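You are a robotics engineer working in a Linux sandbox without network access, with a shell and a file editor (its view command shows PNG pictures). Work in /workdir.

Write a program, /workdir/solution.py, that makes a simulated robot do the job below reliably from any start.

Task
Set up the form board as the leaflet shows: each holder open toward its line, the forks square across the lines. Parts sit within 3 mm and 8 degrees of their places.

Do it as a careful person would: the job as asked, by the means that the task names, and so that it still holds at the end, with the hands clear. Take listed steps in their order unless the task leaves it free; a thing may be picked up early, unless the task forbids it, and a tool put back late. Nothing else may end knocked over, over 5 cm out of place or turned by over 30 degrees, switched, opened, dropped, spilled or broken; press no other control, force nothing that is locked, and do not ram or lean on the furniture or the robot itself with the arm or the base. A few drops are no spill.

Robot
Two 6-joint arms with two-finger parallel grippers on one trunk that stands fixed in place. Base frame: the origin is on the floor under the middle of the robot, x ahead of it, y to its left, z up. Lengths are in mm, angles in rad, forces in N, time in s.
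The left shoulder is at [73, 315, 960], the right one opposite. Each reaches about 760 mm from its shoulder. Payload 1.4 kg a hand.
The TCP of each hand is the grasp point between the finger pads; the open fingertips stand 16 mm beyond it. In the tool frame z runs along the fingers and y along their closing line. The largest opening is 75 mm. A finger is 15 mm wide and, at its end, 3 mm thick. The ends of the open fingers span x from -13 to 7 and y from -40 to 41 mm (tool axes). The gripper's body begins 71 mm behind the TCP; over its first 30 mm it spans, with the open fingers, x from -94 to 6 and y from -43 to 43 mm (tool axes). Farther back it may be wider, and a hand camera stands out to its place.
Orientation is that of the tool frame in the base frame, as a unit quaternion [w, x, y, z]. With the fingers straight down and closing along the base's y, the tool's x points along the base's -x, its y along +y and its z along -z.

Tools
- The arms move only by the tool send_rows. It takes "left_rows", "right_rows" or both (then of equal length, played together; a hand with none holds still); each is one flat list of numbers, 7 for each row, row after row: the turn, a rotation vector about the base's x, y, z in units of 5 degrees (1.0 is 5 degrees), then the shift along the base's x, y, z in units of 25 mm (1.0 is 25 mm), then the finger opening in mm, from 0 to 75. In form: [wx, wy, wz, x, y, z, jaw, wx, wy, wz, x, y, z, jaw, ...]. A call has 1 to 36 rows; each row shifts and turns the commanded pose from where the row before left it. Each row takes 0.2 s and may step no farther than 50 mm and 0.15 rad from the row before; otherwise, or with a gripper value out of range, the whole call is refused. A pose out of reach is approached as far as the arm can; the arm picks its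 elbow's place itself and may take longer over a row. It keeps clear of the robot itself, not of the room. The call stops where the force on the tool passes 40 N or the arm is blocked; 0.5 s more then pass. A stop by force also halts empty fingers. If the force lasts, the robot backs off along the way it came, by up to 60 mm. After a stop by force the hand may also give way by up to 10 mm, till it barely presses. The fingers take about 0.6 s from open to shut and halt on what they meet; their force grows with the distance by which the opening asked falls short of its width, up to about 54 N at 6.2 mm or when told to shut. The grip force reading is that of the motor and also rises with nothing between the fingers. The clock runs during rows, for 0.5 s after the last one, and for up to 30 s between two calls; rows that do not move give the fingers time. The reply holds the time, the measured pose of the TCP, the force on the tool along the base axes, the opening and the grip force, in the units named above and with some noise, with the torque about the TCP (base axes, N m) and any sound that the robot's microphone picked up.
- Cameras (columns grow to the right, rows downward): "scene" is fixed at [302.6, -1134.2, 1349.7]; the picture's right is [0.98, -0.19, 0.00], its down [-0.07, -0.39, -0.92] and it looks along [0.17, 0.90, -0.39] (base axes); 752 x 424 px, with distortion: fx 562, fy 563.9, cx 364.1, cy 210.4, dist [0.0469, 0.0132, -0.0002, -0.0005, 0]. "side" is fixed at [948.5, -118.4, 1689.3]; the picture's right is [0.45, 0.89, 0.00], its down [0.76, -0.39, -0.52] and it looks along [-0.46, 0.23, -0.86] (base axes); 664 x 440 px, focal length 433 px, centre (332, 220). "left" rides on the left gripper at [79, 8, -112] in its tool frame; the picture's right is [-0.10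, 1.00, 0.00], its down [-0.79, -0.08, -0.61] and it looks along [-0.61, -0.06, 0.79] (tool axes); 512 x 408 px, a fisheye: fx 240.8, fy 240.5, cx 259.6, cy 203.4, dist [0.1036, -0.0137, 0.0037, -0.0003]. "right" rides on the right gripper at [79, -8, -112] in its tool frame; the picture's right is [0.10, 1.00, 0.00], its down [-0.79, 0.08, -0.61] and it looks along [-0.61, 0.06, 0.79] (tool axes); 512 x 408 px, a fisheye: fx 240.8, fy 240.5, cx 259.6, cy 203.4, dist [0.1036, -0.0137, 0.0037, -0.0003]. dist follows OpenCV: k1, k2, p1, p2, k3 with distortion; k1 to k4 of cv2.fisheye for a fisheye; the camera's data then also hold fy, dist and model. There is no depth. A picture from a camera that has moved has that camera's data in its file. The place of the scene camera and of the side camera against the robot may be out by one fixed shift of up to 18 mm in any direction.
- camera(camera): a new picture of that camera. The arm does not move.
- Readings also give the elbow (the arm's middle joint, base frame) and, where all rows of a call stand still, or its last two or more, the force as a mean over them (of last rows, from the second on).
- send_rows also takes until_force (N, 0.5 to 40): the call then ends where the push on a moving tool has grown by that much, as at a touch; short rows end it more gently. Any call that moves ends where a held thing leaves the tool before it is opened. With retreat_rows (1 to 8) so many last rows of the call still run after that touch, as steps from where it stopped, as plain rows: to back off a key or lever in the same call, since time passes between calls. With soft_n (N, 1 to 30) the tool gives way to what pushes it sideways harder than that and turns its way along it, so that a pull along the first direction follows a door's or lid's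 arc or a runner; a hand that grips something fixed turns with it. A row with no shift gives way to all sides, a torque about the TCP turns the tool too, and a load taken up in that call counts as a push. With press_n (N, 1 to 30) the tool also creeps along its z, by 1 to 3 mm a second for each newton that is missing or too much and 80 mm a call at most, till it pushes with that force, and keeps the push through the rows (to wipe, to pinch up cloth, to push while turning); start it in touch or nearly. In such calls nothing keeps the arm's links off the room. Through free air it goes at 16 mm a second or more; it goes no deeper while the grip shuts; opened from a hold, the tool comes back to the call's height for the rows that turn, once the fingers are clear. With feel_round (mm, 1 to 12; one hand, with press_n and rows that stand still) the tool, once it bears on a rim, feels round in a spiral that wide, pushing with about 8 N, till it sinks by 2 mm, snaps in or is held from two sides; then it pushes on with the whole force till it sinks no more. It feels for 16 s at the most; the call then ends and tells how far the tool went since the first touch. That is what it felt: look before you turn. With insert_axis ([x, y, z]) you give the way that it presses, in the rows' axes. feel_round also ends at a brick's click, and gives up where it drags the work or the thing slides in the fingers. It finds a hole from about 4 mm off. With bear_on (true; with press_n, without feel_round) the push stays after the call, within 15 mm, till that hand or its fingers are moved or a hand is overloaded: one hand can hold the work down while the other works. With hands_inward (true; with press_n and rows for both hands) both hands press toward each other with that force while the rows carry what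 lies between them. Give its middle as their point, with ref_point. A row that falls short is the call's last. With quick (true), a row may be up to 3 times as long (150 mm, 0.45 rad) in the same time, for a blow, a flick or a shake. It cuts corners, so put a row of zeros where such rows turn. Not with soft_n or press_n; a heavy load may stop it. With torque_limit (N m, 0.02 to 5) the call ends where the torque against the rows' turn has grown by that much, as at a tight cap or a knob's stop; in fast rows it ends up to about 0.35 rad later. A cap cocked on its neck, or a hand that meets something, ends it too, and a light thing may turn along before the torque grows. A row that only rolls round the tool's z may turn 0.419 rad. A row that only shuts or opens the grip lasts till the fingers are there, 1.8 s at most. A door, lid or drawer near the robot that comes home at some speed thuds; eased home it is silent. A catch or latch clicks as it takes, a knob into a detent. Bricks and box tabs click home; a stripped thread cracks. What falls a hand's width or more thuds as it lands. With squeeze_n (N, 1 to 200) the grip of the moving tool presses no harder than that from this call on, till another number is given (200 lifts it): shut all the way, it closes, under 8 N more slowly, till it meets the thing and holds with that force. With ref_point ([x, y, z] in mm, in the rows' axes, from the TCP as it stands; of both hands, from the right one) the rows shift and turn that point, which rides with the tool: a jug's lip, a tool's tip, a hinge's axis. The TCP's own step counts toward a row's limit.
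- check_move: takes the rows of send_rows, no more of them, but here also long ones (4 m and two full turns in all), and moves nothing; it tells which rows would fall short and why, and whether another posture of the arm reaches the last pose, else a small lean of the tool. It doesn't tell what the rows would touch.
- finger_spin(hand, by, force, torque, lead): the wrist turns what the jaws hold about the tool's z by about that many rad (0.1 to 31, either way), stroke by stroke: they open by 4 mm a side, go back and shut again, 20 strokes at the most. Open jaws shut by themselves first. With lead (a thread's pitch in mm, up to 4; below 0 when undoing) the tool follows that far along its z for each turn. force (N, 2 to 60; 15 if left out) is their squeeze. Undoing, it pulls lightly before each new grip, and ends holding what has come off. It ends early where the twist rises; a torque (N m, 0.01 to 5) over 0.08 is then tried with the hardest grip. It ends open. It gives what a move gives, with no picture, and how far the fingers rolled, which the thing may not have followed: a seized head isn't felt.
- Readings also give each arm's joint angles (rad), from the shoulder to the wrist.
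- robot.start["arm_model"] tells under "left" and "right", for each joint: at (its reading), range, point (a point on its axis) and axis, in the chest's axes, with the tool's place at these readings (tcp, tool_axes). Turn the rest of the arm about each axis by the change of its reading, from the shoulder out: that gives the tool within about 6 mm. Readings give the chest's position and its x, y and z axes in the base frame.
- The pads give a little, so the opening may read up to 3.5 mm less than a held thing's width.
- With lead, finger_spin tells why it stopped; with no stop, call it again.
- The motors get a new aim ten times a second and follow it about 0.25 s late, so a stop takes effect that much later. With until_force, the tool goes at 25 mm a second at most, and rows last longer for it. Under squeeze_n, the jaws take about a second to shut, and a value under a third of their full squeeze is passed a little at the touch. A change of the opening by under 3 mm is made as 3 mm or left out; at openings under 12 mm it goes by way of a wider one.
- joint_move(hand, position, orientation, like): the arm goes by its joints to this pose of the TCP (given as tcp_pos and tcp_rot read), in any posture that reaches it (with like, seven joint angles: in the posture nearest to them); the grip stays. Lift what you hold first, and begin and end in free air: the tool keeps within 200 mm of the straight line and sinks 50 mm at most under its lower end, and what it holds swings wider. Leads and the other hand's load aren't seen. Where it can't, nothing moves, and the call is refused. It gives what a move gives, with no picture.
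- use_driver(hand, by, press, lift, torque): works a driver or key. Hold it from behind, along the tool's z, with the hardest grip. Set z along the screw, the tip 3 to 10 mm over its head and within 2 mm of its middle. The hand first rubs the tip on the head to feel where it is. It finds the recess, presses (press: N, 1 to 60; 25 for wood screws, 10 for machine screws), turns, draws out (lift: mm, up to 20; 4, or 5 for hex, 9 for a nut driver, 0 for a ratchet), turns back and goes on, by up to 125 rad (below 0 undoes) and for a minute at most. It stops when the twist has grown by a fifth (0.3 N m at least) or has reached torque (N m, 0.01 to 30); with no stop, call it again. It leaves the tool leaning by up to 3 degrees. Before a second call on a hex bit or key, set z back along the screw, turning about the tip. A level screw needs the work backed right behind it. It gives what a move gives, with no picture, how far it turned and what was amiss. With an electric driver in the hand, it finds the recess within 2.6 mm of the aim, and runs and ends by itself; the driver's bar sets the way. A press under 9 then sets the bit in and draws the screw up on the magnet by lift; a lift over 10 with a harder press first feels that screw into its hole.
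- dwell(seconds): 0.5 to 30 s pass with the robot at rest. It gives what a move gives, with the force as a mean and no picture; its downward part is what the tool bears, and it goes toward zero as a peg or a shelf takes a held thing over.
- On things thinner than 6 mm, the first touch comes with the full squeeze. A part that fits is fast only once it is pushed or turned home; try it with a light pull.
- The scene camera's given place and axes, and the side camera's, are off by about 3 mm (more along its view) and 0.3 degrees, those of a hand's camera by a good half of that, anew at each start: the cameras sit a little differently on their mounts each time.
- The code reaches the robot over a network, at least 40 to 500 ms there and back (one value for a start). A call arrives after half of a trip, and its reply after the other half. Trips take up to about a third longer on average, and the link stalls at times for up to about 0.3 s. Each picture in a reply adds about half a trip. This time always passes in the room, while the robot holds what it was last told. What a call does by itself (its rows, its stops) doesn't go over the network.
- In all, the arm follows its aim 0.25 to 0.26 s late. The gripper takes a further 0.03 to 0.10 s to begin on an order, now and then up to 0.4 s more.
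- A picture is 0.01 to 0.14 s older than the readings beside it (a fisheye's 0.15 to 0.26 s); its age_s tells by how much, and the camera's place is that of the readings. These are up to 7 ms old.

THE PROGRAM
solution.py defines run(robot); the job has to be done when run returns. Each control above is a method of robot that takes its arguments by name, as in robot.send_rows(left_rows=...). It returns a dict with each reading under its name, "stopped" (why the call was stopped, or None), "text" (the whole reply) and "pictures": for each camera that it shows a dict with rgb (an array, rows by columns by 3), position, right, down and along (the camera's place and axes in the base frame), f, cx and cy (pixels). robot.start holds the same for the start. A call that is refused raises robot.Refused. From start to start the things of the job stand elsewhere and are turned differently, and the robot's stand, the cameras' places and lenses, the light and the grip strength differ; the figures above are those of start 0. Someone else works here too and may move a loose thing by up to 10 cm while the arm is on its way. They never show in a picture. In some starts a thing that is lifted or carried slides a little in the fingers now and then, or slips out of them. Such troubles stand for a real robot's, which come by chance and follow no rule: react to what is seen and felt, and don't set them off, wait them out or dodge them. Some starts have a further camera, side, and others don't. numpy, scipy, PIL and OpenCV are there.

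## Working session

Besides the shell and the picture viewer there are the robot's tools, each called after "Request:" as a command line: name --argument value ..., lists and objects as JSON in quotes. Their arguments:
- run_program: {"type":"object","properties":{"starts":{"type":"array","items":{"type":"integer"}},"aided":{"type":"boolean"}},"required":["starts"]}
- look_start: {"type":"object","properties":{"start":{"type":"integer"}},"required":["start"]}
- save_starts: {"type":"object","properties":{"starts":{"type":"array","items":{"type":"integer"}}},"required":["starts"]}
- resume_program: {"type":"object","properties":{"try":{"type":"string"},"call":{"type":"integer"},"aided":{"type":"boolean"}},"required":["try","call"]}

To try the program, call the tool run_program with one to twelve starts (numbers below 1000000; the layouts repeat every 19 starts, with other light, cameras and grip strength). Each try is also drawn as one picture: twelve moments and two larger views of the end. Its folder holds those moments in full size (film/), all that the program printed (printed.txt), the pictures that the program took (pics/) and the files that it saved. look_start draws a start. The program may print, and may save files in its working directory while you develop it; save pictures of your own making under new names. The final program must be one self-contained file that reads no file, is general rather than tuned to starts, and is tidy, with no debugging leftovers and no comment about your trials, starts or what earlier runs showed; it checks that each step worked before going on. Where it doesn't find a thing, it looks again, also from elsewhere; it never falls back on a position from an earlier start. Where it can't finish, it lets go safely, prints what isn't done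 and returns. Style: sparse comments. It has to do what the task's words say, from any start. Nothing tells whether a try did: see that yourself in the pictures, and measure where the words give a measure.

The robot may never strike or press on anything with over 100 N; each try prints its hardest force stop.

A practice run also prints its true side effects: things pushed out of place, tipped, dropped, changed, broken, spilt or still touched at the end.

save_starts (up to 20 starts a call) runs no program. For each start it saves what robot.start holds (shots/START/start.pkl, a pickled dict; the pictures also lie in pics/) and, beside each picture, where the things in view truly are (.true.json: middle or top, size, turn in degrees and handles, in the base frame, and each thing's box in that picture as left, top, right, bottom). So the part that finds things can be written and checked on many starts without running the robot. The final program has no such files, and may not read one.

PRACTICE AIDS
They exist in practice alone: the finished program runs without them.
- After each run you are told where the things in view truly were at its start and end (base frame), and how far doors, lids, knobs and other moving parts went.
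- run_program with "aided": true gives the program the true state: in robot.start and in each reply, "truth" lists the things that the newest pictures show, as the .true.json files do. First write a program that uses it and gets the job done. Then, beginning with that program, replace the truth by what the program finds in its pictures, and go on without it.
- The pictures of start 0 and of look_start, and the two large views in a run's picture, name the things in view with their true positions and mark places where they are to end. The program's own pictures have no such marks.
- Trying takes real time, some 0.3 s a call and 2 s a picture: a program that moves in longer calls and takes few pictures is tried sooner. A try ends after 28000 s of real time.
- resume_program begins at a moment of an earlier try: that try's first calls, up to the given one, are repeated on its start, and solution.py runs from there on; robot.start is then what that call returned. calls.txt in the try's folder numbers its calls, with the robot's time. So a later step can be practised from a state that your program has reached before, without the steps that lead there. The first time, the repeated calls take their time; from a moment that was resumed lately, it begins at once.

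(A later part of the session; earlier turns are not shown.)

```bash
cd /workdir; cat src/30_view*; cat src/70_planning*
```

```text
# ---------------------------------------------------------------- pictures

def sample(image, uv):
    uv = np.asarray(uv, np.float32)
    flat = uv.reshape(-1, 2)
    if not len(flat):
        return np.zeros(uv.shape[:-1] + image.shape[2:], image.dtype)
    grid = np.resize(flat, (-(-len(flat) // 1024), 1024, 2))
    out = cv2.remap(image, grid, None, cv2.INTER_LINEAR, borderMode=cv2.BORDER_REPLICATE)
    return out.reshape((-1,) + image.shape[2:])[:len(flat)].reshape(uv.shape[:-1] + image.shape[2:])


def peak(score, steps):
    """Place and height of each row's maximum, between the samples."""
    k = np.clip(score.argmax(1), 1, len(steps) - 2)
    rows = np.arange(len(score))
    a, b, c = score[rows, k - 1], score[rows, k], score[rows, k + 1]
    between = np.clip(0.5 * (a - c) / np.minimum(a - 2 * b + c, -1e-9), -1, 1)
    inner = (b >= a) & (b >= c)
    return steps[k] + between * (steps[1] - steps[0]), np.where(inner, b, -np.inf), k


FAR = 5000
NUDGE = 1e-4
NUDGES = [twist(d * NUDGE) for d in np.eye(6)]
Fix = collections.namedtuple("Fix", "T covariance at A b marks share expected")


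class Lens:
    def __init__(self, picture):
        self.focal = np.array([picture["f"], picture.get("fy", picture["f"])])
        self.centre = np.array([picture["cx"], picture["cy"]])
        self.k = np.asarray(picture["dist"], float)
        self.size = np.array(picture["rgb"].shape[1::-1])
        self.grid = self.rays(np.stack(np.meshgrid(*map(np.arange, self.size)), -1))

    def stretch(self, t):
        t2 = t * t
        return 1 + t2 * (self.k[0] + t2 * (self.k[1] + t2 * (self.k[2] + t2 * self.k[3])))

    def project(self, X):
        r = np.hypot(X[..., 0], X[..., 1]) + 1e-9
        t = np.minimum(np.arctan2(r, X[..., 2]), 1.6)
        return X[..., :2] * (t * self.stretch(t) / r)[..., None] * self.focal + self.centre

    def rays(self, uv):
        xy = (np.asarray(uv, float) - self.centre) / self.focal
        t = d = norm(xy) + 1e-12
        for _ in range(8):
            t = d / self.stretch(t)
        return np.concatenate([xy * (np.sin(t) / d)[..., None], np.cos(t)[..., None]], -1)

    def hand_depth(self, mount, jaw):
        coarse = hand_depth(mount[:3, 3], self.grid[::2, ::2] @ mount[:3, :3].T, jaw)
        return cv2.erode(self.full(np.minimum(coarse, FAR).astype(np.uint16)), np.ones((5, 5)))

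    def full(self, half):
        return np.repeat(np.repeat(half, 2, 0), 2, 1)[:self.size[1], :self.size[0]]

    def inside(self, uv, border=3):
        return (((uv >= border) & (uv <= self.size - 1 - border)).all(-1)
                & (norm((uv - self.centre) / self.focal) < 1.16 - border / self.focal[0]))


class View:
    """A hand picture. T is the camera's pose, mount its pose in the tool frame."""

    def __init__(self, picture, lens, mount, T, jaw):
        self.raw, self.lens, self.mount, self.T, self.jaw = picture["rgb"], lens, mount, T, jaw
        self.hand = lens.hand_depth(mount, jaw)
        rgb = self.rgb
        self.ink = np.log(rgb.min(2) + 8)
        self.white = np.percentile(rgb.mean(2), 97)
        self.spots = self.dark_spots(rgb.mean(2))

    @property
    def rgb(self):
        return cv2.GaussianBlur(self.raw.astype(np.float32), (0, 0), 0.6)

    @property
    def tool(self):
        return self.T @ inv(self.mount)

    def project(self, P, T=None):
        return self.lens.project(carry(inv(self.T if T is None else T), P))

    def rays(self, uv):
        return self.lens.rays(uv) @ self.T[:3, :3].T

    def doubt(self, point):
        """Covariance of the turn about a point, and of its shift, that the doubt in the camera's pose makes."""
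        R = self.T[:3, :3]
        J = np.block([[R, np.zeros((3, 3))], [np.cross(R.T, point - self.T[:3, 3]).T, R]])
        return J @ self.covariance @ J.T

    def hand_at(self, uv):
        at = np.clip(np.rint(uv).astype(int), 0, self.lens.size - 1)
        return self.hand[at[..., 1], at[..., 0]]

    def unhidden(self, P, things=(), T=None):
        """Which points are in the picture and hidden neither by the hand nor by the things."""
        T = self.T if T is None else T
        uv, offset = self.project(P, T), P - T[:3, 3]
        reach, rays = norm(offset), unit(offset)
        seen = self.lens.inside(uv) & (self.hand_at(uv) > reach)
        for model, at in things:
            to = carry(at, model.middle) - T[:3, 3]
            near = seen & (norm(np.cross(rays, to)) < model.radius + 1)
            if near.any():
                seen[near] = depth(model.solids, carry(inv(at), T[:3, 3]), rays[near] @ at[:3, :3]) > reach[near] - 1
        return seen

    @staticmethod
    def dark_spots(gray):
        """Middles of the round dark spots on a light ground."""
        ground = cv2.morphologyEx(gray, cv2.MORPH_CLOSE, cv2.getStructuringElement(cv2.MORPH_ELLIPSE, (27, 27)))
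        dark = (ground - gray) / (ground + 1) * (ground > 0.45 * np.percentile(ground, 90))
        labels, _ = ndimage.label(dark > 0.45)
        spots = [(-99.0, -99.0)]
        for i, where in enumerate(ndimage.find_objects(labels)):
            m = labels[where] == i + 1
            if 3 <= m.sum() <= 400 and max(m.shape) < 3 * min(m.shape) and m.mean() > 0.5:
                y, x = ndimage.center_of_mass(m * (dark[where] - 0.4))
                spots.append((x + where[1].start, y + where[0].start))
        return np.array(spots)

    def match_marks(self, T, reach, things):
        """Pairs board marks with the picture: points, image normals, targets along them, and spreads."""
        holes = HOLE_MARKS[self.unhidden(HOLE_MARKS, things, T)]
        holes = holes[(T[2, 3] - holes[:, 2]) / norm(holes - T[:3, 3]) ** 2 > 1 / 900]
        gap, k = cKDTree(self.spots).query(self.project(holes, T))
        expected = 2 * len(holes)
        holes, spots = holes[gap < reach + 0.5], self.spots[k[gap < reach + 0.5]]
        found = [(holes, np.tile(n, (len(holes), 1)), spots @ n, 0.2 + 45 / norm(holes - T[:3, 3]), np.ones(len(holes)))
                 for n in np.eye(2)]

        seen = self.unhidden(LINE_POINTS, things, T)
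        P, along, width = LINE_POINTS[seen], LINE_ALONG[seen], LINE_WIDTH[seen]
        uv = self.project(P, T)
        tangent = unit(self.project(P + along, T) - uv)
        n = tangent[:, ::-1] * (1, -1)
        wide = width * np.abs(((self.project(P + np.cross(along, UP), T) - uv) * n).sum(1))
        steps = np.arange(-reach - 0.5, reach + 0.6, 0.5)

        def profile(aside):
            at = uv[:, None] + (steps + aside[:, None])[..., None] * n[:, None]
            return np.mean([sample(self.ink, at + s * tangent[:, None]) for s in (-1.5, 0, 1.5)], 0)

        core = np.maximum(wide / 2 - 1, 0.3)
        a, b = profile(-wide / 2 - 2), profile(wide / 2 + 2)
        ridge = (a + b - profile(-core) - profile(core)) / 2
        offset, height, k = peak(ridge - 0.6 * np.abs(a - b), steps)
        paper = np.minimum(a, b)[np.arange(len(k)), k] > np.log(0.45 * self.white)
        good = paper & (height > 0.04 + 0.07 * np.minimum(wide, 3)) & (wide > 0.25) & (wide < 16)
        plain = 0.25 * ((wide > 1.2) & (wide < 16))
        found.append((P[good], n[good], ((uv * n).sum(1) + offset)[good], np.where(width[good] > 1, 0.45, 0.7), plain[good]))
        return [np.concatenate(x) for x in zip(*found)], expected + plain.sum()

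    def register(self, start, covariance, things=(), T=None, widest=None):
        """Fits the camera's pose to the board's marks, given its expected pose and the covariance of that."""
        T = start if T is None else T
        prior = np.linalg.inv(covariance)
        spread = np.sqrt(np.trace(covariance[:3, :3]) + np.trace(covariance[3:, 3:]) / 200 ** 2) * self.lens.focal[0]
        widest = widest or np.clip(2.5 * spread, 3, 10)
        for reach in [r for r in (10, 7, 4.5, 3) if r <= widest] + [2, 2]:
            (P, n, target, sigma, worth), expected = self.match_marks(T, reach, things)
            for _ in range(4):
                uv = self.project(P, T)
                miss = target - (uv * n).sum(1)
                J = np.stack([((self.project(P, T @ d) - uv) * n).sum(1) / NUDGE for d in NUDGES], 1)
                w = 1 / sigma / (1 + (miss / (0.3 * reach)) ** 2)
                A, b, at = J * w[:, None], miss * w, T
                T = T @ twist(np.linalg.solve(A.T @ A + prior, A.T @ b - prior @ untwist(inv(start) @ T)))
        marks = float(worth @ np.exp(-(miss / 1.2) ** 2))
        reduced = np.linalg.qr(np.vstack([np.c_[A, b], np.zeros((7, 7))]), mode="r")[:6]
        share = marks / max(expected, 1)
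        return Fix(T, np.linalg.inv(A.T @ A + prior), at, reduced[:, :6], reduced[:, 6], marks, share, expected)

    def board_white(self):
        P = np.stack(np.meshgrid(np.arange(-140, 141, 7), np.arange(-230, 231, 7), [0.0]), -1).reshape(-1, 3)
        seen = sample(self.rgb, self.project(P[self.unhidden(P)]))
        return np.median(seen[seen.sum(1) >= np.median(seen.sum(1))], 0) if len(seen) > 40 else np.full(3, self.white)

    def board_guesses(self, T, count=8):
        """Camera poses that lay the board's holes on the dark spots; only T's height and tilt need be near."""
        votes = []
        yaws = rot(UP * rad(np.arange(-30, 31, 3.0))[:, None])
        holes = HOLE_MARKS @ np.swapaxes(yaws, 1, 2)
        for ax, ay in itertools.product(rad(np.arange(-8, 9, 2.0)), repeat=2):
            R = rot((ax, ay, 0)) @ T[:3, :3]
            rays = self.lens.rays(self.spots[1:]) @ R.T
            rays = rays[rays[:, 2] < -0.4]
            centres = (rays * T[2, 3] / -rays[:, 2:])[None, :, None, :2] - holes[:, None, :, :2]
            for yaw, found in zip(yaws, centres):
                cell = np.clip(found.reshape(-1, 2) / 6 + 100, 0, 199).astype(int)
                grid = np.bincount(cell @ (200, 1), minlength=200 ** 2).reshape(200, 200).astype(np.float32)
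                grid = cv2.GaussianBlur(grid[1:-1, 1:-1], (3, 3), 1.0)
                best = (np.array(np.unravel_index(grid.argmax(), grid.shape)) - 98.5) * 6
                votes.append((grid.max(), inv(pose(yaw, (*best, 0))) @ pose(R, (0, 0, T[2, 3]))))
        return [v[1] for v in sorted(votes, key=lambda v: -v[0])[:count]]

# ---------------------------------------------------------------- grasps and moves

Grasps = collections.namedtuple("Grasps", "tools widths costs")
Hold = collections.namedtuple("Hold", "arm part H")
Step = collections.namedtuple("Step", "cost part arm grasp pick opening target")
PAD_MIDDLE = np.array([1.0, 0, 6])
PAD = np.array([(x, 0, z) for z in np.arange(-11, 15.0, 2) for x in np.arange(5.5, -3 - 0.71 * (15.5 - z), -2)])
ACROSS = {"y": np.eye(3), "x": rot(UP * PI / 2), "z": rot((PI / 2, 0, 0))}
# the line on which the fingers close, the width there, where the pads' middle may be, a cost, the least area borne,
# and how far short of that place the pads stay
Grip = collections.namedtuple("Grip", "across width pad_places cost bearing short", defaults=[0, 40, 0])
GRIPS = {"holder": [Grip("y", 35.6, ((-9, 0, 9), [0], (12, 16))), Grip("x", 45.6, ([0], (-9, 0, 9), (7, 12)), 0.7),
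                    Grip("z", 23.3, ((0, 8, 15), (-13, 13), [12]), 1.2), Grip("z", 29.3, ([-20], (-11, 11), [15]), 1.5)],
         "nest": [Grip("y", 24, ([0], [0], (12, 17, 22)))],
         "post": [Grip("y", 13, ([0], [0], (16, 24, 32, 40)), short=2)],
         "fork": [Grip("y", 13.6, ((-5, 0, 5), [0], (7, 10, 12))), Grip("x", 26.4, ([0], (-4, 0, 4), (4, 8)), 1.5),
                  Grip("x", 22, ([0], (-3, 0, 3), (26, 34, 42)), 2, 25), Grip("x", 29, ([0], [0], [56]), 5, 0)]}
# per kind: which way of the part points down when it lies still, and about how many more moves it then needs
RESTS = {"holder": [((0, 0, -1), 1), ((0, 0.67, -0.74), 1), ((0, -0.67, -0.74), 1),
                    ((-1, 0, 0), 2), ((0, 1, 0), 2), ((0, -1, 0), 2)],
         "nest": [((1, 0, 0), 2)], "post": [((1, 0, 0), 2)], "fork": [((0, 1, 0.05), 3), ((1, 0, -0.1), 2)]}


@functools.cache
def grasps_of(model):
    """Tool poses in the part's frame at which both pads bear on it."""
    found = []
    for across, width, points, extra, bearing, short in GRIPS[model.kind]:
        flips = (0, PI) if model.symmetry == 1 else (0,)
        for p, flip, pitch in itertools.product(itertools.product(*points), flips, np.arange(48) * PI / 24):
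            G = pose(ACROSS[across] @ rot(UP * flip) @ rot((0, pitch, 0)) @ FINGERS_DOWN, p) @ shift(-PAD_MIDDLE - short * UP)
            x, y, z = carry(inv(G), model.points).T
            behind_finger = (np.abs(y) > width / 2 + 1) & (z < 17.5) & (x < 8.5) & (x > -5 - np.minimum(15.5 - z, 60))
            if z.min() < -56 or (behind_finger.any() and model is not POST):
                continue
            pads = [carry(G, PAD + (0, s * (width / 2 - 0.8), 0)) for s in (1, -1)]
            borne = min((distance(model.solids, P) < 0) @ np.where(PAD[:, 2] > 0, 4, 1.5) for P in pads)
            if borne >= bearing:
                found.append((G, width, extra + 50 / max(borne, 25) + 2 * behind_finger.any()))
    return Grasps(*map(np.array, zip(*found)))


@functools.cache
def rests_of(model):
    facets = ConvexHull(model.hull).equations
    best = [facets[(facets[:, :3] @ unit(down)).argmax()] for down, _ in RESTS[model.kind]]
    return [(pose(align(f[:3], -UP), -f[3] * UP), moves) for f, (_, moves) in zip(best, RESTS[model.kind])]


def spins(model, T):
    """The poses that are the same as T for this part."""
    if model.symmetry == 0 and abs(T[2, 2]) < 0.99:
        T = T @ turn(UP * np.arctan2(T[2, 1], T[2, 0]))
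    return T @ turn(UP * np.linspace(0, 2 * PI, model.symmetry or 24, endpoint=False)[:, None])


def way_up(tool):
    """The steepest direction in which the open fingers can leave a part."""
    return unit(UP - tool[..., 2:3, 1] * tool[..., :3, 1])


def span(model, tools):
    """How far apart the fingers must be to pass the part."""
    return 2 * np.abs(carry(inv(tools), model.hull)[..., 1]).max(-1)


def free_slide(P, heading, ground):
    """How far a part with points P can slide that way on level ground, up to 110 mm."""
    lengths = np.arange(3, 116, 3.0)
    slid = P + lengths[:, None, None] * heading
    free = (ground.top(slid) - slid[..., 2]).max(1) < 3
    free &= np.abs(ground.top(slid.mean(1)) - ground.top(P.mean(0))) < 2
    return 3.0 * (np.logical_and.accumulate(free).sum() - 1)


def pressing_spot(P, heading, outward):
    """Where to press a part so that it slides that way, and the friction at which it would tip instead.
    If its top is a ridge, the fingertip reaches over it."""
    top, foot = (P[np.abs(P[:, 2] - z) < 1.2] for z in (P[:, 2].max(), P[:, 2].min()))
    rims = [ConvexHull(np.vstack([Q[:, :2] + d for d in 0.1 * np.eye(3, 2)])).equations for Q in (top, foot)]
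    spots = top.mean(0) + np.mgrid[-24:25:1.5, -24:25:1.5, 0:1].reshape(3, -1).T
    depths = -(spots[:, :2] @ rims[0][:, :2].T + rims[0][:, 2]).max(1)
    if depths.max() < 3:
        section = P[np.abs((P - P.mean(0) + 8 * heading) @ np.cross(UP, outward)) < 3]
        return section[section[:, 2].argmax()] + 11 * outward - 6 * UP, 0.5
    spots = spots[depths >= min(depths.max(), 8)]
    ahead = rims[1][rims[1][:, :2] @ heading[:2] > 0]
    lever = (-(spots[:, :2] @ ahead[:, :2].T + ahead[:, 2] + 6) / (ahead[:, :2] @ heading[:2])).min(1)
    best = (lever - np.abs((spots - foot.mean(0)) @ np.cross(UP, heading))).argmax()
    return spots[best], lever[best] / np.ptp(P[:, 2])


class Planner(Lookout):
    def strain(self, arm, tools, spans, ground, picking, lenient=False):
        """How awkward each tool pose is (inf if it can't be used), and the opening to use there."""
        cost, opening = np.full(len(tools), np.inf), np.zeros(len(tools))
        least = 1.5 if lenient or (self.hold and not picking) else 3
        k = np.flatnonzero((tools[:, 2, 2] < -0.3) & (np.abs(tools[:, 2, 1]) < 0.8))
        for bad_arm, bad in self.failed_poses:
            if bad_arm is arm:
                k = k[norm(untwist(inv(bad) @ tools[k]) * np.repeat([1 / 0.2, 1 / 12], 3)) > 1] if len(k) else k
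        if len(k):
            q = arm.solve(shift(way_up(tools[k]) * np.array([0, 35, 75])[:, None, None]) @ tools[k], rough=True)
            slack = joint_room(q)
            ok = slack[:2].min(0) > 0.015 * least
            k, q, slack = k[ok], q[0, ok], slack[:, ok]
        if not len(k):
            return cost, opening
        T = tools[k]
        links = arm.links(q)[1][:, 5:]
        room = np.min([ground.room(carry(T, BODY_POINTS)).min(1) - 3, ground.link_room(links).min(1), arm.own_room(q)], axis=0)
        base = (0.7 * ramp(slack[:2].min(0), 0.3, 0.045) + 0.5 * (slack[2] < 0.03) + 0.04 * np.maximum(12 - room, 0) ** 2
                + 0.6 * angle(T[:, :3, 2], -UP) ** 2 + 1.5 * T[:, 2, 1] ** 2)
        k, T, base = k[room >= least], T[room >= least], base[room >= least]

        def finger_room(jaw):
            aside = np.sign(FINGERS[:, 1:2]) * (jaw[:, None, None] / 2 * T[:, None, :3, 1])
            return ground.room(carry(T, FINGERS) + aside + 3 * UP).min(1, initial=99)

        shut = finger_room(spans[k])
        for gap, extra in ((22, 0), (11, 0.8)) if picking else ((12, 0), (7, 0.5)):
            jaw = np.minimum(spans[k] + gap, 75)
            room = np.minimum(shut, finger_room(jaw))
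            value = np.where(room >= least, base + extra + 0.07 * np.maximum(8 - room, 0) ** 2, np.inf)
            opening[k] = np.where(value < cost[k], jaw, opening[k])
            cost[k] = np.minimum(value, cost[k])
        return cost, opening

    def options(self, arm, model, T, grasps, ground, picking, askew=0):
        """For each grasp on the part at T: its cost, the tool's pose and the opening. Askew, the fingers straighten the part."""
        tools = spins(model, T)[:, None] @ grasps
        if askew:
            ways = np.c_[np.cos(np.arange(12) * PI / 6), np.zeros(12), np.sin(np.arange(12) * PI / 6)]
            skews = shift(PAD_MIDDLE) @ turn(askew * ways) @ shift(-PAD_MIDDLE)
            tools = (tools @ skews[:, None, None]).reshape(-1, len(grasps), 4, 4)
        spans = np.broadcast_to(span(model, grasps) * (1 + 0.7 * askew), tools.shape[:2])
        found = self.strain(arm, tools.reshape(-1, 4, 4), spans.ravel(), ground, picking)
        cost, opening = (x.reshape(spans.shape) for x in found)
        best = cost.argmin(0), np.arange(len(grasps))
        return cost[best], tools[best], opening[best]

    def is_free(self, model, T, ground, gap=3):
        P = carry(T, model.few_points)
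        return ground.room(P + (np.maximum(P[:, 2:], self.station.top(P)[:, None] + gap + 1) - P[:, 2:]) * UP).min() >= gap

    def waysides(self, part, ground, count):
        """Poses in which the part could wait, each with a cost and about how many more moves it then needs."""
        model, found = part.model, []
        if len(model.pins) == 1:
            holes = SPARE_HOLES + [p[:2] for p in NEST_PLACES + POST_PLACES + FORK_PLACES] + HOLDER_HOLES
            seats = [place_pose((*h, yaw)) for h in holes for yaw in range(0, 180, 30 if model.symmetry else 180)]
        else:
            seats = [place_pose((x, y, yaw + more)) for x, y, yaw in HOLDER_PLACES.values() for more in (0, 180)]
        found = [(T, 0.0 if norm(T[:2, 3] - SPARE_HOLES).min() < 1 else 0.4, 1)
                 for T in seats if self.is_free(model, T, ground, 6)]
        wanted, rests = len(found) + count, rests_of(model)
        for _ in range(30 * count):
            rest, moves = rests[self.random.integers(len(rests))]
            T = turn(UP * self.random.uniform(0, 2 * PI)) @ rest
            at = self.random.uniform((-170, -470, 0), (90, 470, 0))
            at[2] = self.station.top(at)
            T = shift(at - carry(T, model.centre) * (1, 1, 0)) @ T
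            P = carry(T, model.few_points)
            feet = P[P[:, 2] < at[2] + 3]
            level = np.abs(self.station.top(at + 1.3 * (P - at)) - at[2]).max() < 0.5
            level &= TABLE - 1 < at[2] < (-10 if model is NEST else 1)
            if level and HOLES.query(feet[:, :2])[0].min() > 11 and self.is_free(model, T, ground, 12):
                found.append((T, 1.5 if T[2, 2] > 0.99 else 0.8, moves))
            if len(found) == wanted:
                break
        return found

    def picks(self, part, ground, hold=None):
        """Per arm: the grasps that can be had now, with their costs, tool poses and openings."""
        if hold:
            return {hold.arm: (inv(hold.H)[None], np.zeros(1), [None], [None])}
        grasps, found = grasps_of(part.model), {}
        for askew in (0, 0.2, 0.35, 0.5):
            for arm in self.arms:
                cost, tools, openings = self.options(arm, part.model, part.T, grasps.tools, ground, True, askew)
                k = np.flatnonzero(np.isfinite(cost))
                if len(k):
                    found[arm] = grasps.tools[k], (cost + grasps.costs)[k] + 10 * askew, tools[k], openings[k]
            if sum(len(x[1]) for x in found.values()) > 2 * (askew > 0):
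                break
        return found

    def best_step(self, part, picks, target, ground):
        steps = [Step(np.inf, part, *[None] * 5)]
        for arm, (grasps, costs, tools, openings) in picks.items():
            total = costs + self.options(arm, part.model, target, grasps, ground, False)[0]
            k = total.argmin()
            steps.append(Step(total[k], part, arm, grasps[k], tools[k], openings[k], target))
        return min(steps, key=lambda s: s.cost)

    def some(self, costs, count):
        """Indices of a few cheap entries, not all alike."""
        order = np.argsort(costs + self.random.uniform(0, 2.5, len(costs)))[:count]
        return order[np.isfinite(costs[order])]

    def relay(self, part, goal, picks, ground, count):
        """The best first step by way of a wayside."""
        model, grasps, lasts = part.model, grasps_of(part.model), {}
        few = 60 if model.symmetry else 14
        picks = {arm: tuple(np.asarray(x)[k] for x in pick) for arm, pick in picks.items() for k in [self.some(pick[1], few)]}
        for arm in self.arms:
            costs = self.options(arm, model, goal, grasps.tools, ground, False)[0] + grasps.costs
            k = self.some(costs, 2 * few)
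            if len(k):
                lasts[arm] = grasps.tools[k], costs[k]
        best = Step(np.inf, part, *[None] * 5)
        for T, extra, moves in self.waysides(part, ground, count) if lasts else []:
            if part.T is not None and np.all(np.less(model.apart(T, part.T), (15, 0.3))):
                continue
            step = self.best_step(part, picks, T, ground)
            if step.cost + extra + 3 < best.cost:
                rest = min((costs + self.options(arm, model, T, tools, ground, True)[0]).min()
                           for arm, (tools, costs) in lasts.items())
                far = min(arm.distance(T[:3, 3]) for arm in lasts)
                total = step.cost + extra + 3 + min(rest, 8 + 6 * moves + abs(far - 380) / 60)
                best = min(best, step._replace(cost=total), key=lambda s: s.cost)
        return best

    def plan(self, parts, goal, hold=None):
        """The next step towards having one of the parts at the goal, or None."""
        steps, picks = [], {}
        for part in parts:
            ground = self.ground(part)
            if self.is_free(part.model, goal, ground, 1.5):
                picks[part] = self.picks(part, ground, hold)
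                steps.append(self.best_step(part, picks[part], goal, ground))
        easiest = sorted((p for p in picks if picks[p]),
                         key=lambda p: min(x[1].min() for x in picks[p].values()) + 2 * p.failures)
        for part, count, good in [(p, 50, 5) for p in easiest[:1]] + [(p, 250, 17) for p in easiest[:2]]:
            if min(s.cost for s in steps) > good + 2 * part.relays:
                step = self.relay(part, goal, picks[part], self.ground(part), count)
                steps.append(step._replace(cost=step.cost + 2 * part.relays))
        return min((s for s in steps if np.isfinite(s.cost)), key=lambda s: s.cost + 2 * s.part.failures, default=None)

    def graspable(self, part):
        """Whether a part could be gripped if no other were near; only squarely if it is far off or has been missed."""
        far, grasps = min(arm.distance(part.centre) for arm in self.arms) > 676, grasps_of(part.model).tools
        return any(np.isfinite(self.options(arm, part.model, part.T, grasps, self.station, True, askew)[0]).any()
                   for askew in ((0,) if far or part.failures else (0, 0.2)) for arm in self.arms)

    def plan_drag(self, part):
        """An arm and the tool poses with which a fingertip on a far part's top draws it nearer, or None."""
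        ground, P = self.ground(part), carry(part.T, part.model.points)
        arm = min(self.arms, key=lambda a: a.distance(part.centre))
        root, slides = arm.root(arm.x)[:3, 3], []
        outward = unit((part.centre - root) * (1, 1, 0))
        for heading in rot(UP * rad(np.arange(-90, 90, 4.0))[:, None]) @ -outward:
            way = heading * min(free_slide(P, heading, ground), heading @ (root - part.centre))
            before, after = (max(arm.distance(part.centre + d), 520) for d in (0, way))
            if after < before - 6:
                spot, steadiness = pressing_spot(P, heading, outward)
                slides.append(((before - after) * np.clip(steadiness, 0.5, 1) ** 2, spot, way))
        tilt, roll = np.mgrid[0:1.2:0.08, -1.8:1.9:0.15].reshape(2, -1, 1)
        R = rot(tilt * (0, -1, 0)) @ rot(UP * roll) @ FINGERS_DOWN
        leanings = pose(R, np.zeros(3)) @ shift(-FINGERS[(R[:, 2] @ FINGERS.T).argmin(1)])
        for _, spot, way in sorted(slides, key=lambda s: -s[0]):
            spots = np.linspace(spot, spot + way, int(norm(way) / 14) + 2)
            tools = pose(rot(UP * np.arctan2(*(spots - root)[:, 1::-1].T)[:, None]), spots)[:, None] @ leanings
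            pressed = shift(-4 * UP) @ tools.reshape(-1, 4, 4)
            costs = self.strain(arm, pressed, np.zeros(len(pressed)), ground, False, True)[0]
            costs = costs.reshape(len(spots), -1).max(0) + 6 * np.abs(R[:, 2, 0])
            if np.isfinite(costs).any():
                return arm, tools[:, costs.argmin()]
```

```bash
cd /workdir; ls runs/035_start307; ls runs/035_start307/pics | tail -60 | tr '\n' ' '; sed -n '485,600p' runs/035_start307/calls.txt | cut -c1-150; cat runs/035_start307/pics/503_right.json; cat runs/035_start307/printed.txt
```

```text
calls.txt
film
film.png
pics
printed.txt
solution.py
539_right.json 539_right.png 542_right.json 542_right.png 545_right.json 545_right.png 548_right.json 548_right.png 551_right.json 551_right.png 557_right.json 557_right.png 562_right.json 562_right.png 565_right.json 565_right.png 572_right.json 572_right.png 575_right.json 575_right.png 578_right.json 578_right.png 581_right.json 581_right.png 584_right.json 584_right.png 587_right.json 587_right.png 590_right.json 590_right.png 593_right.json 593_right.png 596_right.json 596_right.png 600_right.json 600_right.png 605_left.json 605_left.png 608_left.json 608_left.png 613_right.json 613_right.png 616_right.json 616_right.png 619_right.json 619_right.png 623_right.json 623_right.png 626_right.json 626_right.png 629_right.json 629_right.png 632_right.json 632_right.png 635_right.json 635_right.png 640_left.json 640_left.png 643_left.json 643_left.png 485 904.9 s send_rows
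486 905.1 s camera
487 906.1 s check_move
488 909.3 s send_rows
489 909.5 s camera
490 910.1 s check_move
491 913.2 s send_rows
492 913.5 s camera
493 915.4 s check_move
494 918.7 s send_rows
495 918.9 s camera
496 919.5 s check_move
497 922.7 s send_rows
498 922.9 s camera
499 924.4 s check_move
500 927.5 s send_rows
501 927.7 s camera
502 928.5 s check_move
503 930.6 s send_rows
504 931.8 s send_rows
505 932.9 s send_rows
506 934.6 s send_rows
507 934.8 s camera
508 936.2 s check_move
509 938.5 s send_rows
510 938.8 s check_move
511 944.3 s send_rows
512 944.5 s camera
513 945.8 s check_move
514 953.7 s send_rows
515 953.9 s camera
516 957.4 s check_move
517 960.3 s send_rows
518 962.0 s send_rows
519 962.2 s check_move
520 965.0 s send_rows
521 965.2 s camera
522 966.8 s check_move
523 969.9 s send_rows
524 970.1 s camera
525 971.0 s check_move
526 974.3 s send_rows
527 974.5 s camera
528 978.0 s check_move
529 980.9 s send_rows
530 981.0 s camera
531 981.7 s check_move
532 985.0 s send_rows
533 985.2 s camera
534 987.9 s check_move
535 990.7 s send_rows
536 990.9 s camera
537 991.7 s check_move
538 994.6 s send_rows
539 994.9 s camera
540 996.4 s check_move
541 1001.5 s send_rows
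542 1001.7 s camera
543 1003.1 s check_move
544 1006.2 s send_rows
545 1006.4 s camera
546 1007.3 s check_move
547 1010.6 s send_rows
548 1010.8 s camera
549 1011.9 s check_move
550 1017.4 s send_rows
551 1017.6 s check_move
552 1021.5 s send_rows
553 1021.7 s camera
554 1022.6 s check_move
555 1025.7 s send_rows
556 1025.9 s camera
557 1034.9 s check_move
558 1039.0 s send_rows
559 1039.3 s check_move
560 1043.8 s send_rows
561 1044.0 s camera
562 1045.3 s check_move
563 1048.4 s send_rows
564 1048.6 s camera
565 1053.4 s check_move
566 1056.5 s send_rows
567 1056.7 s camera
568 1060.5 s check_move
569 1063.8 s send_rows
570 1064.0 s camera
571 1065.0 s check_move
572 1068.8 s send_rows
573 1069.1 s camera
574 1070.5 s check_move
575 1074.2 s send_rows
576 1074.5 s camera
577 1075.6 s check_move
578 1079.4 s send_rows
579 1079.6 s camera
580 1080.8 s check_move
581 1084.0 s send_rows
582 1084.3 s camera
583 1085.2 s check_move
584 1090.4 s send_rows
585 1090.6 s check_move
586 1094.7 s send_rows
587 1094.9 s camera
588 1095.7 s check_move
589 1098.8 s send_rows
590 1099.0 s camera
591 1106.8 s check_move
592 1111.1 s send_rows
{"position": [364.9, -389.7, 1021.9], "right": [-0.9962, -0.0549, 0.0665], "down": [0.0186, 0.6159, 0.7876], "along": [-0.0842, 0.7859, -0.6125], "f": 240.8, "cx": 259.6, "cy": 203.4, "fy": 240.5, "dist": [0.1036, -0.0137, 0.0037, -0.0003], "model": "fisheye", "age_s": 0.189}Not done: the black fork at (66, 70) on the board
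```

```bash
cd /workdir; ls runs/035_start307/pics/*.png | xargs -n1 basename | awk -F_ '$1>440 && $1<575' | tr '\n' ' '; echo; grep -n camera runs/035_start307/calls.txt | awk -F: '$1>440 && $1<600 {print $2}' | awk '{print $1}' | tr '\n' ' '; echo; cat src/40_arm*; cat dev/sheet.py
```

```text
447_left.png 450_left.png 455_left.png 460_left.png 468_left.png 471_left.png 477_left.png 484_left.png 492_left.png 495_left.png 498_left.png 503_right.png 506_right.png 511_left.png 521_left.png 524_left.png 527_left.png 530_left.png 535_right.png 539_right.png 542_right.png 545_right.png 548_right.png 551_right.png 557_right.png 562_right.png 565_right.png 572_right.png 
444 447 450 455 458 463 472 475 478 481 486 489 492 495 498 501 507 512 515 521 524 527 530 533 536 539 542 545 548 553 556 561 564 567 570 573 576 579 582 587 590 


# ---------------------------------------------------------------- an arm and its calibration

BOARD_GUESS = np.array([460.0, -30, 760])
# joint offsets, sag per N m, play against the last way, play with the load, wind-up, root pose, camera mount
CALIBRATION_MEAN = np.r_[np.zeros(6), np.array([0, 0.6, 0.7, 4.5, 4, 0, -2.6, -0.3, -0.3, -0.7, -0.7, -0.7,
                                                0, 0, 0, 1.7, 1.7, 1.7]) * 1e-3, [-0.08] * 6, np.zeros(12)]
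CALIBRATION_SPREAD = np.r_[np.array([15, 15, 15, 45, 45, 45, 0.01, 0.3, 0.5, 2, 2, 2] + [0.6] * 12) * 1e-3, [0.03] * 6,
                           0.008, 0.015, 0.3, 200, 200, 15, [0.003] * 3, [1.7] * 3]
POSE_NOISE = np.array([1.5e-3] * 3 + [0.3] * 3)
PLAY = 0.005
STIFFNESS = np.array([80, 80, 80, 10, 10, 10]) * 1e3
# how far a joint's aim leads it by friction, by friction per N m and per N m of load
LEAD_MEAN = np.array([[4.2, 3.5, 3.5, 6.0, 8.5, 7.8], [0, 1.05, 0.9, 1, 1, 0], [0, -0.3, 0, 0, 0, 0]]) * 1e-3
LEAD_SPREAD = np.repeat([1.5, 0.25, 0.3], 6) * 1e-3
LEAD_NOISE = np.array([1.5, 3, 2.5, 3, 2, 2.5]) * 1e-3
COMMAND_SPREAD = np.r_[[0.005] * 3, [2.0] * 3, np.zeros(18)]
LINK_BLEND = np.array([np.maximum(1 - np.abs(np.arange(6) - t), 0) for t in np.r_[1:3.1:0.2, 3.5, 4]])
UPPER_ARM_BLEND = np.array([np.maximum(1 - np.abs(np.arange(6) - t), 0) for t in np.r_[0, 1:2.1:0.2]])
HAND_BALLS = np.array([(0, 0, -20), (-60, 0, -80), (-15, 0, -80), (-44, 0, -125), (70, 0, -120.0)])


class Stopped(Exception):
    pass


class OutOfReach(Stopped):
    pass


class Arm:
    def __init__(self, robot, name):
        self.robot, self.name, self.side = robot, name, SIDE[name]
        self.root_in_base = np.asarray(robot.start["chest position"], float).round() + (60, 300 * self.side, 0)
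        self.x, self.covariance = CALIBRATION_MEAN.copy(), np.diag(CALIBRATION_SPREAD ** 2)
        self.root_guess = shift(self.root_in_base - BOARD_GUESS)
        self.fixes, self.whites, self.barred, self.way, self.q = [], [], [], np.zeros(6), None
        outward = rot(UP * 0.9 * self.side) @ rot((0, -0.25, 0)) @ FINGERS_DOWN
        self.home = inverse(self.side, pose(outward, (200, 260 * self.side, 40)))
        self.leads, self.lead_covariance = LEAD_MEAN.copy(), np.diag(np.r_[np.zeros(6), LEAD_SPREAD] ** 2)
        self.read(robot.start)
        self.start_over(self.q)
        self.jaw, self.partner = min(self.width, 75.0), None
        picture = self.picture(robot.start)
        self.lens = Lens(picture)
        self.given_mount = inv(self.sent) @ self.given_camera(picture)
        self.open_view = cv2.erode(self.lens.hand_depth(self.given_mount, 75), np.ones((25, 25))) > 1e3

    def picture(self, reply=None):
        if reply is None or self.name not in reply["pictures"]:
            reply = self.robot.camera(camera=self.name)
        return reply["pictures"][self.name]

    def given_camera(self, picture):
        R = Rotation.from_matrix(np.array([picture[k] for k in ("right", "down", "along")]).T).as_matrix()
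        return pose(R, picture["position"] - self.root_in_base)

    def read(self, reply):
        q = np.delete(np.asarray(reply[self.name + "_joint angles"], float), 2)
        if self.q is not None:
            self.way = np.clip(self.way + 2 * (q - self.q) / PLAY, -1, 1)
        self.q, self.width = q, reply[self.name + "_gripper_width"]
        self.force = np.asarray(reply[self.name + "_contact_force"], float)  #dev

    def start_over(self, aim):
        """Reckons the robot's commanded pose anew, from these joint aims."""
        self.aim, self.sent = aim, forward(self.side, aim)[0]
        self.lead_covariance[:6] = self.lead_covariance[:, :6] = 0
        self.lead_covariance += np.diag(COMMAND_SPREAD ** 2)

    # ---- where the hand truly is

    def joint_error(self, x, torque, way=0, lag=0):
        return (x[..., :6] + x[..., 6:12] * torque + x[..., 12:18] * way + x[..., 18:24] * np.tanh(torque / 0.05)
                + x[..., 24:30] * lag)

    def root(self, x):
        return self.root_guess @ twist(x[..., 30:36])

    def mount(self, x):
        return self.given_mount @ twist(x[..., 36:42])

    def distance(self, P):
        """How far points are from the arm's root, seen from above."""
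        return norm((P - self.root(self.x)[:3, 3])[..., :2])

    def tool_at(self, x, q, torque, way, lag):
        return self.root(x) @ forward(self.side, q + self.joint_error(x, torque, way, lag))[0]

    @property
    def state(self):
        return self.q, gravity_torque(self.side, self.q), self.way.copy(), self.aim - self.q

    @property
    def tool(self):
        return self.tool_at(self.x, *self.state)

    def links(self, q):
        """Tool poses and points along the arm, in the board's frame, for joint readings q."""
        tool, joints, axes = forward(self.side, q + self.joint_error(self.x, gravity_torque(self.side, q)))
        wrist_motor = joints[..., 4:5, :] + 50 * self.side * axes[..., 4:5, :]
        points = np.concatenate([LINK_BLEND @ joints, wrist_motor], -2)
        return self.root(self.x) @ tool, carry(self.root(self.x), points)

    def bulk(self, q):
        """Middles of balls of about 50 mm radius that cover the arm and its hand."""
        tool, points = self.links(q)
        return np.concatenate([points, carry(tool, HAND_BALLS)], -2)

    def own_room(self, q):
        """How far the hand is from the upper arm and the trunk, and the posture from those the robot has turned down."""
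        tool, joints, _ = forward(self.side, q)
        hand, upper_arm = carry(tool, HAND_BALLS), UPPER_ARM_BLEND @ joints
        rooms = [norm(hand[..., None, :] - upper_arm[..., None, :, :]).min((-1, -2)) - 110,
                 norm((hand + self.root_in_base)[..., :2]).min(-1) - 165]
        return np.min(rooms + [100 * np.abs(q - barred).max(-1) - 4 for barred in self.barred], axis=0)

    def solve(self, T, rough=False):
        """The joint readings at which the tool truly is at T."""
        q = inverse(self.side, inv(self.root(self.x)) @ T) - self.x[:6]
        return q if rough else q + self.x[:6] - self.joint_error(self.x, gravity_torque(self.side, q))

    def cameras(self, states):
        """Camera poses for the states, under the calibration and under each of its nudges."""
        x = (self.x + np.vstack([np.zeros(len(self.x)), np.diag(CALIBRATION_SPREAD * NUDGE)]))[:, None]
        return self.tool_at(x, *map(np.array, zip(*states))) @ self.mount(x)

    def expected_camera(self, state):
        cameras = self.cameras([state])[:, 0]
        J = untwist(inv(cameras[0]) @ cameras[1:]).T / NUDGE / CALIBRATION_SPREAD
        return cameras[0], J @ self.covariance @ J.T + np.diag((1.5 * POSE_NOISE) ** 2)

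    def adopt(self, other):
        """Takes the board's place from the other arm as a first guess."""
        self.root_guess = other.root(other.x) @ shift(self.root_in_base - other.root_in_base)

    def calibrate(self, rounds=2):
        states, fixes = zip(*self.fixes)
        noise = np.ones((len(fixes), 1, 1)) * POSE_NOISE
        noise[-1] *= 0.5
        A, b, at = (np.array([getattr(f, k) for f in fixes]) for k in ("A", "b", "at"))
        whiten = np.linalg.inv(np.linalg.cholesky(np.eye(6) + A * noise ** 2 @ np.swapaxes(A, 1, 2)))
        for k in range(rounds):
            miss = (whiten @ (A @ untwist(inv(at) @ self.cameras(states))[..., None] - b[..., None]))[..., 0]
            w = 1 / np.sqrt(1 + (miss[0] ** 2).sum(-1, keepdims=True) / 20) if k else 1.0
            J, r = ((miss[1:] - miss[0]) * w).reshape(len(self.x), -1).T / NUDGE, (miss[0] * w).ravel()
            covariance = np.linalg.inv(J.T @ J + np.eye(len(self.x)))
            pull = J.T @ r + (self.x - CALIBRATION_MEAN) / CALIBRATION_SPREAD
            self.x = self.x - covariance @ pull * CALIBRATION_SPREAD
        self.covariance = covariance * np.outer(CALIBRATION_SPREAD, CALIBRATION_SPREAD)

    def look(self, things=(), held=None, reply=None):
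        """Takes a picture, places it by the board's marks and improves the calibration with it."""
        state = self.state
        T, covariance = self.expected_camera(state)
        view = View(self.picture(reply), self.lens, self.mount(self.x), T, self.width)
        things = list(things) + ([(held[0], view.tool @ held[1])] if held else [])
        unsure = np.sqrt(np.trace(covariance[:3, :3])) > 0.015
        fix = view.register(T, covariance, things)
        if fix.share < 0.6 and (unsure or fix.expected > 20):
            others = [view.register(T, covariance * 9, things, guess, 7) for guess in view.board_guesses(T)]
            fix = max([fix] + [f for f in others if f.marks > 14 and f.share > 0.55], key=lambda f: f.marks)
        view.placed = fix.share > 0.5 and fix.marks > (30 if unsure else 3)
        view.sure, view.arm, view.state, view.covariance = view.placed or not unsure, self, state, covariance
        if view.placed:
            view.T, view.covariance = fix.T, fix.covariance
            if fix.marks > 25:
                self.whites.append(view.board_white())
            self.fixes.append((state, fix))
            self.calibrate(6 if unsure else 2)
            view.mount = self.mount(self.x)
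        return view

    def replace(self, view, things):
        """Places an earlier picture anew, with the calibration as it is now."""
        view.T, view.covariance = self.expected_camera(view.state)
        fix = view.register(view.T, view.covariance, things)
        if fix.share > 0.5 and fix.marks > 3:
            view.T, view.covariance = fix.T, fix.covariance

    # ---- moving

    def lead_terms(self, q, way):
        torque = gravity_torque(self.side, q)
        return np.stack(np.broadcast_arrays(way, way * np.abs(torque), torque), -2)

    def lead(self, q, way):
        return (self.lead_terms(q, way) * self.leads).sum(-2)

    def learn_lead(self, way):
        """Learns the friction, and how far the robot's commanded pose has drifted from the one reckoned here."""
        tool, points, axes = forward(self.side, self.aim)
        drift = np.linalg.pinv(np.c_[axes @ tool[:3, :3], np.cross(axes, tool[:3, 3] - points)].T)
        A = np.hstack([drift] + [np.diag(term) for term in self.lead_terms(self.q, way)])[way != 0]
        miss = (self.aim - self.q - self.lead(self.q, way))[way != 0]
        P = self.lead_covariance + np.diag((0.04 * COMMAND_SPREAD) ** 2)
        expected = A @ P @ A.T + np.diag(LEAD_NOISE[way != 0] ** 2)
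        gain = P @ A.T @ np.linalg.inv(expected * np.maximum(np.diag(miss ** 2 / np.diag(expected) / 4), 1))
        step, self.lead_covariance = gain @ miss, P - gain @ A @ P
        self.leads += step[6:].reshape(3, 6)
        self.aim = self.aim - drift @ step[:6]
        self.sent = pose(self.sent[:3, :3] @ rot(-step[:3]), self.sent[:3, 3] - step[3:6])

    def rows_for(self, aims):
        """Rows through joint aims, in steps that rounding does not change; each with its aim and the pose it leaves."""
        sent = self.sent
        for aim, T in zip(aims, forward(self.side, np.asarray(aims))[0]):
            w, d = rotvec(T[:3, :3] @ sent[:3, :3].T), T[:3, 3] - sent[:3, 3]
            n = int(max(norm(w) / 0.148, norm(d) / 49)) + 1
            w, d = (w / n / rad(5)).round(3), (d / n).round(1)
            for _ in range(n):
                sent = pose(rot(w * rad(5)) @ sent[:3, :3], sent[:3, 3] + d)
                yield [*w, *(d / 25), self.jaw], aim, sent

    def send(self, aims, jaw=None):
        """Sends joint aims, one each 0.2 s; longer moves are checked first."""
        self.jaw = self.jaw if jaw is None else float(np.clip(jaw, 0, 75))
        steps = list(self.rows_for(aims))
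        for i in range(0, len(steps), 36):
            rows, aims, poses = zip(*steps[i:i + 36])
            order = {self.name + "_rows": np.ravel(rows).tolist()}
            short = len(steps) > 6 and re.search(r"fall short: row (\d+)", self.robot.check_move(**order)["text"])
            if short:
                self.barred = self.barred[-20:] + [aims[int(short[1]) - 1]]
                self.robot.log('BARRED', self.name, short[0], self.barred[-1])  #dev
                raise OutOfReach("a move would fall short")
            reply = self.robot.send_rows(**order)
            self.aim, self.sent = aims[-1], poses[-1]
            self.read(reply)
            if reply["stopped"]:
                self.partner.read(reply)
                for arm in (self, self.partner):
                    arm.start_over(arm.q)
                raise Stopped(reply["stopped"])
            if "out of reach" in reply["text"]:
                self.start_over(self.q + self.lead(self.q, self.way))
                raise OutOfReach("a move fell short")

    def follow(self, path, jaw=None, free=True):
        """Takes the joints along a path of readings, leading each one by its friction."""
        steps = np.diff(np.vstack([self.q, path]), axis=0)
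        middle = self.lead(self.q, 0.0)
        ways = [np.clip((self.aim - self.q - middle) / (self.lead(self.q, 1.0) - middle), -1, 1)]
        for step in steps:
            ways.append(np.clip(np.where(ways[-1] * step > 0, ways[-1], 0) + step / 0.0015, -1, 1))
        aims = list(path + self.lead(path, np.array(ways[1:])))
        self.send(aims + aims[-1:], jaw)
        last = steps[-4:].sum(0)
        self.way = np.where(np.abs(last) > PLAY, np.sign(last), self.way)
        if free:
            self.learn_lead(np.where((np.abs(last) > 0.012) & (ways[-1] == np.sign(last)), ways[-1], 0))

    def settle(self, T, point=(0, 0, 0), within=0.8, tries=3):
        """Nudges the joints till a point of the tool is where it would be at pose T."""
        for _ in range(tries):
            miss = carry(self.tool, point) - carry(T, point)
            if norm(miss * (1, 1, 0.6)) < within:
                break
            goal = self.solve(T) - self.joint_error(self.x, 0, self.way) + self.x[:6]
            way = np.sign(goal - self.q) * (np.abs(goal - self.q) > np.array([1.2, 1.2, 1.5, 2.5, 2.5, 6]) * 1e-3)
            still = (self.aim + self.q + self.lead(self.q, 0.0)) / 2
            self.send([np.where(way, goal + self.lead(goal, 0.9 * way), still)] * 2)
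        return norm(carry(self.tool, point) - carry(T, point))

    def grip(self, jaw):
        """Moves the fingers alone, with the joints' aims eased so that the hand stays."""
        self.send([(self.aim + self.q + self.lead(self.q, 0.0)) / 2] * 5, jaw)

    def paced(self, path, speed):
        """Resamples a dense joint path into rows that start and end softly; speed in mm/s."""
        tools = forward(self.side, path)[0]
        steps = np.maximum(norm(np.diff(tools[:, :3, 3], axis=0)), 330 * norm(untwist(inv(tools[:-1]) @ tools[1:])[:, :3]))
        s = np.r_[0, np.cumsum(steps + 1e-6)]
        ramp = np.minimum(0.2 * speed, 2.0 * 1.7 ** np.arange(200))
        n = 1
        while True:
            pace = np.minimum(np.minimum(0.2 * speed, 3 * ramp[:n]), ramp[:n][::-1])
            if pace.sum() >= s[-1] or n == len(ramp):
                break
            n += 1
        return np.stack([np.interp(np.cumsum(pace) * s[-1] / pace.sum(), s, q) for q in path.T], 1)

    def is_at(self, q, leeway=1):
        miss = untwist(inv(forward(self.side, q)[0]) @ forward(self.side, self.q)[0])
        return norm(miss[:3]) < 0.06 * leeway and norm(miss[3:]) < 15 * leeway

    @property
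    def parked(self):
        return self.is_at(self.home, 2)

    def travel(self, stops, speed=230, **options):
        """Goes through joint postures in free air."""
        stops = [self.q] + list(stops)
        self.follow(np.vstack([self.paced(np.linspace(a, b, 30), speed) for a, b in zip(stops, stops[1:])]), **options)
        if not self.is_at(stops[-1]):
            self.robot.log('ASTRAY', self.name, self.q - stops[-1])  #dev
            self.start_over(self.q + self.lead(self.q, self.way))

    def glide(self, *poses, speed=80, **options):
        """Goes straight through tool poses."""
        poses = [self.links(self.q)[0]] + list(poses)
        dense = self.solve(np.array([blend(a, b, t) for a, b in zip(poses[:-1], poses[1:]) for t in np.linspace(0, 1, 12)]))
        dense = dense[np.isfinite(dense).all(1)]
        self.follow(self.paced(np.vstack([self.q, np.clip(dense, Q_LOW + 0.02, Q_HIGH - 0.02)]), speed), **options)

    def stroke(self, poses, force):
        """Draws the fingertips through tool poses, pressing down with about this force, till they slip off."""
        tip, drift = 15 * UP, np.zeros(3)
        for T, push in [(poses[0], force / 2)] + [(T, force) for T in poses]:
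            q = self.solve(shift(-drift) @ T)
            tool, points, axes = forward(self.side, q)
            q = q + self.lead(q, 0.0) - push * np.cross(axes, carry(tool, tip) - points)[:, 2] / STIFFNESS
            if not np.isfinite(q).all():
                break
            self.send(np.linspace(self.aim, q, 5)[1:])
            miss = carry(self.tool, tip) - carry(T, tip)
            if miss[2] < -7:
                break
            drift = np.clip(drift + miss * (0.5, 0.5, 0), -18, 18)

    def wiggle(self, poses, radii, rows=8):
        """Goes through tool poses, one for each level circle that it runs on the way."""
        t = np.arange(1, rows * (len(poses) - 1) + 1) / rows
        circle = np.interp(t, np.arange(len(radii)), radii)[:, None] * np.c_[np.cos(2 * PI * t), np.sin(2 * PI * t), 0 * t]
        along = [blend(poses[k], poses[k + 1], s - k) for s, k in zip(t, np.ceil(t - 1e-9).astype(int) - 1)]
        self.follow(self.solve(shift(circle) @ np.array(along)), free=False)
import sys,pickle,cv2,numpy as np
def sheet(ims,out,cols=3,s=1,labels=None,flip=False):
    o=[]
    for i,im in enumerate(ims):
        if flip: im=im[::-1,::-1]
        im=cv2.resize(np.ascontiguousarray(im[...,::-1]),None,fx=s,fy=s,interpolation=cv2.INTER_CUBIC if s>=1 else cv2.INTER_AREA)
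        cv2.putText(im,str(labels[i] if labels else i),(3,16),0,.55,(0,255,255),2);o.append(im)
    H=max(a.shape[0] for a in o);W=max(a.shape[1] for a in o)
    o=[cv2.copyMakeBorder(a,0,H-a.shape[0],0,W-a.shape[1],0) for a in o]
    while len(o)%cols:o.append(np.zeros_like(o[0]))
    cv2.imwrite(out,np.vstack([np.hstack(o[i:i+cols]) for i in range(0,len(o),cols)]))
if __name__=='__main__':
    L=pickle.load(open(sys.argv[1],'rb'));idx=eval(sys.argv[2])
    sheet([L[i]['cam']['rgb'] for i in idx],sys.argv[3],int(sys.argv[4]),float(sys.argv[5]),list(idx),True)
```

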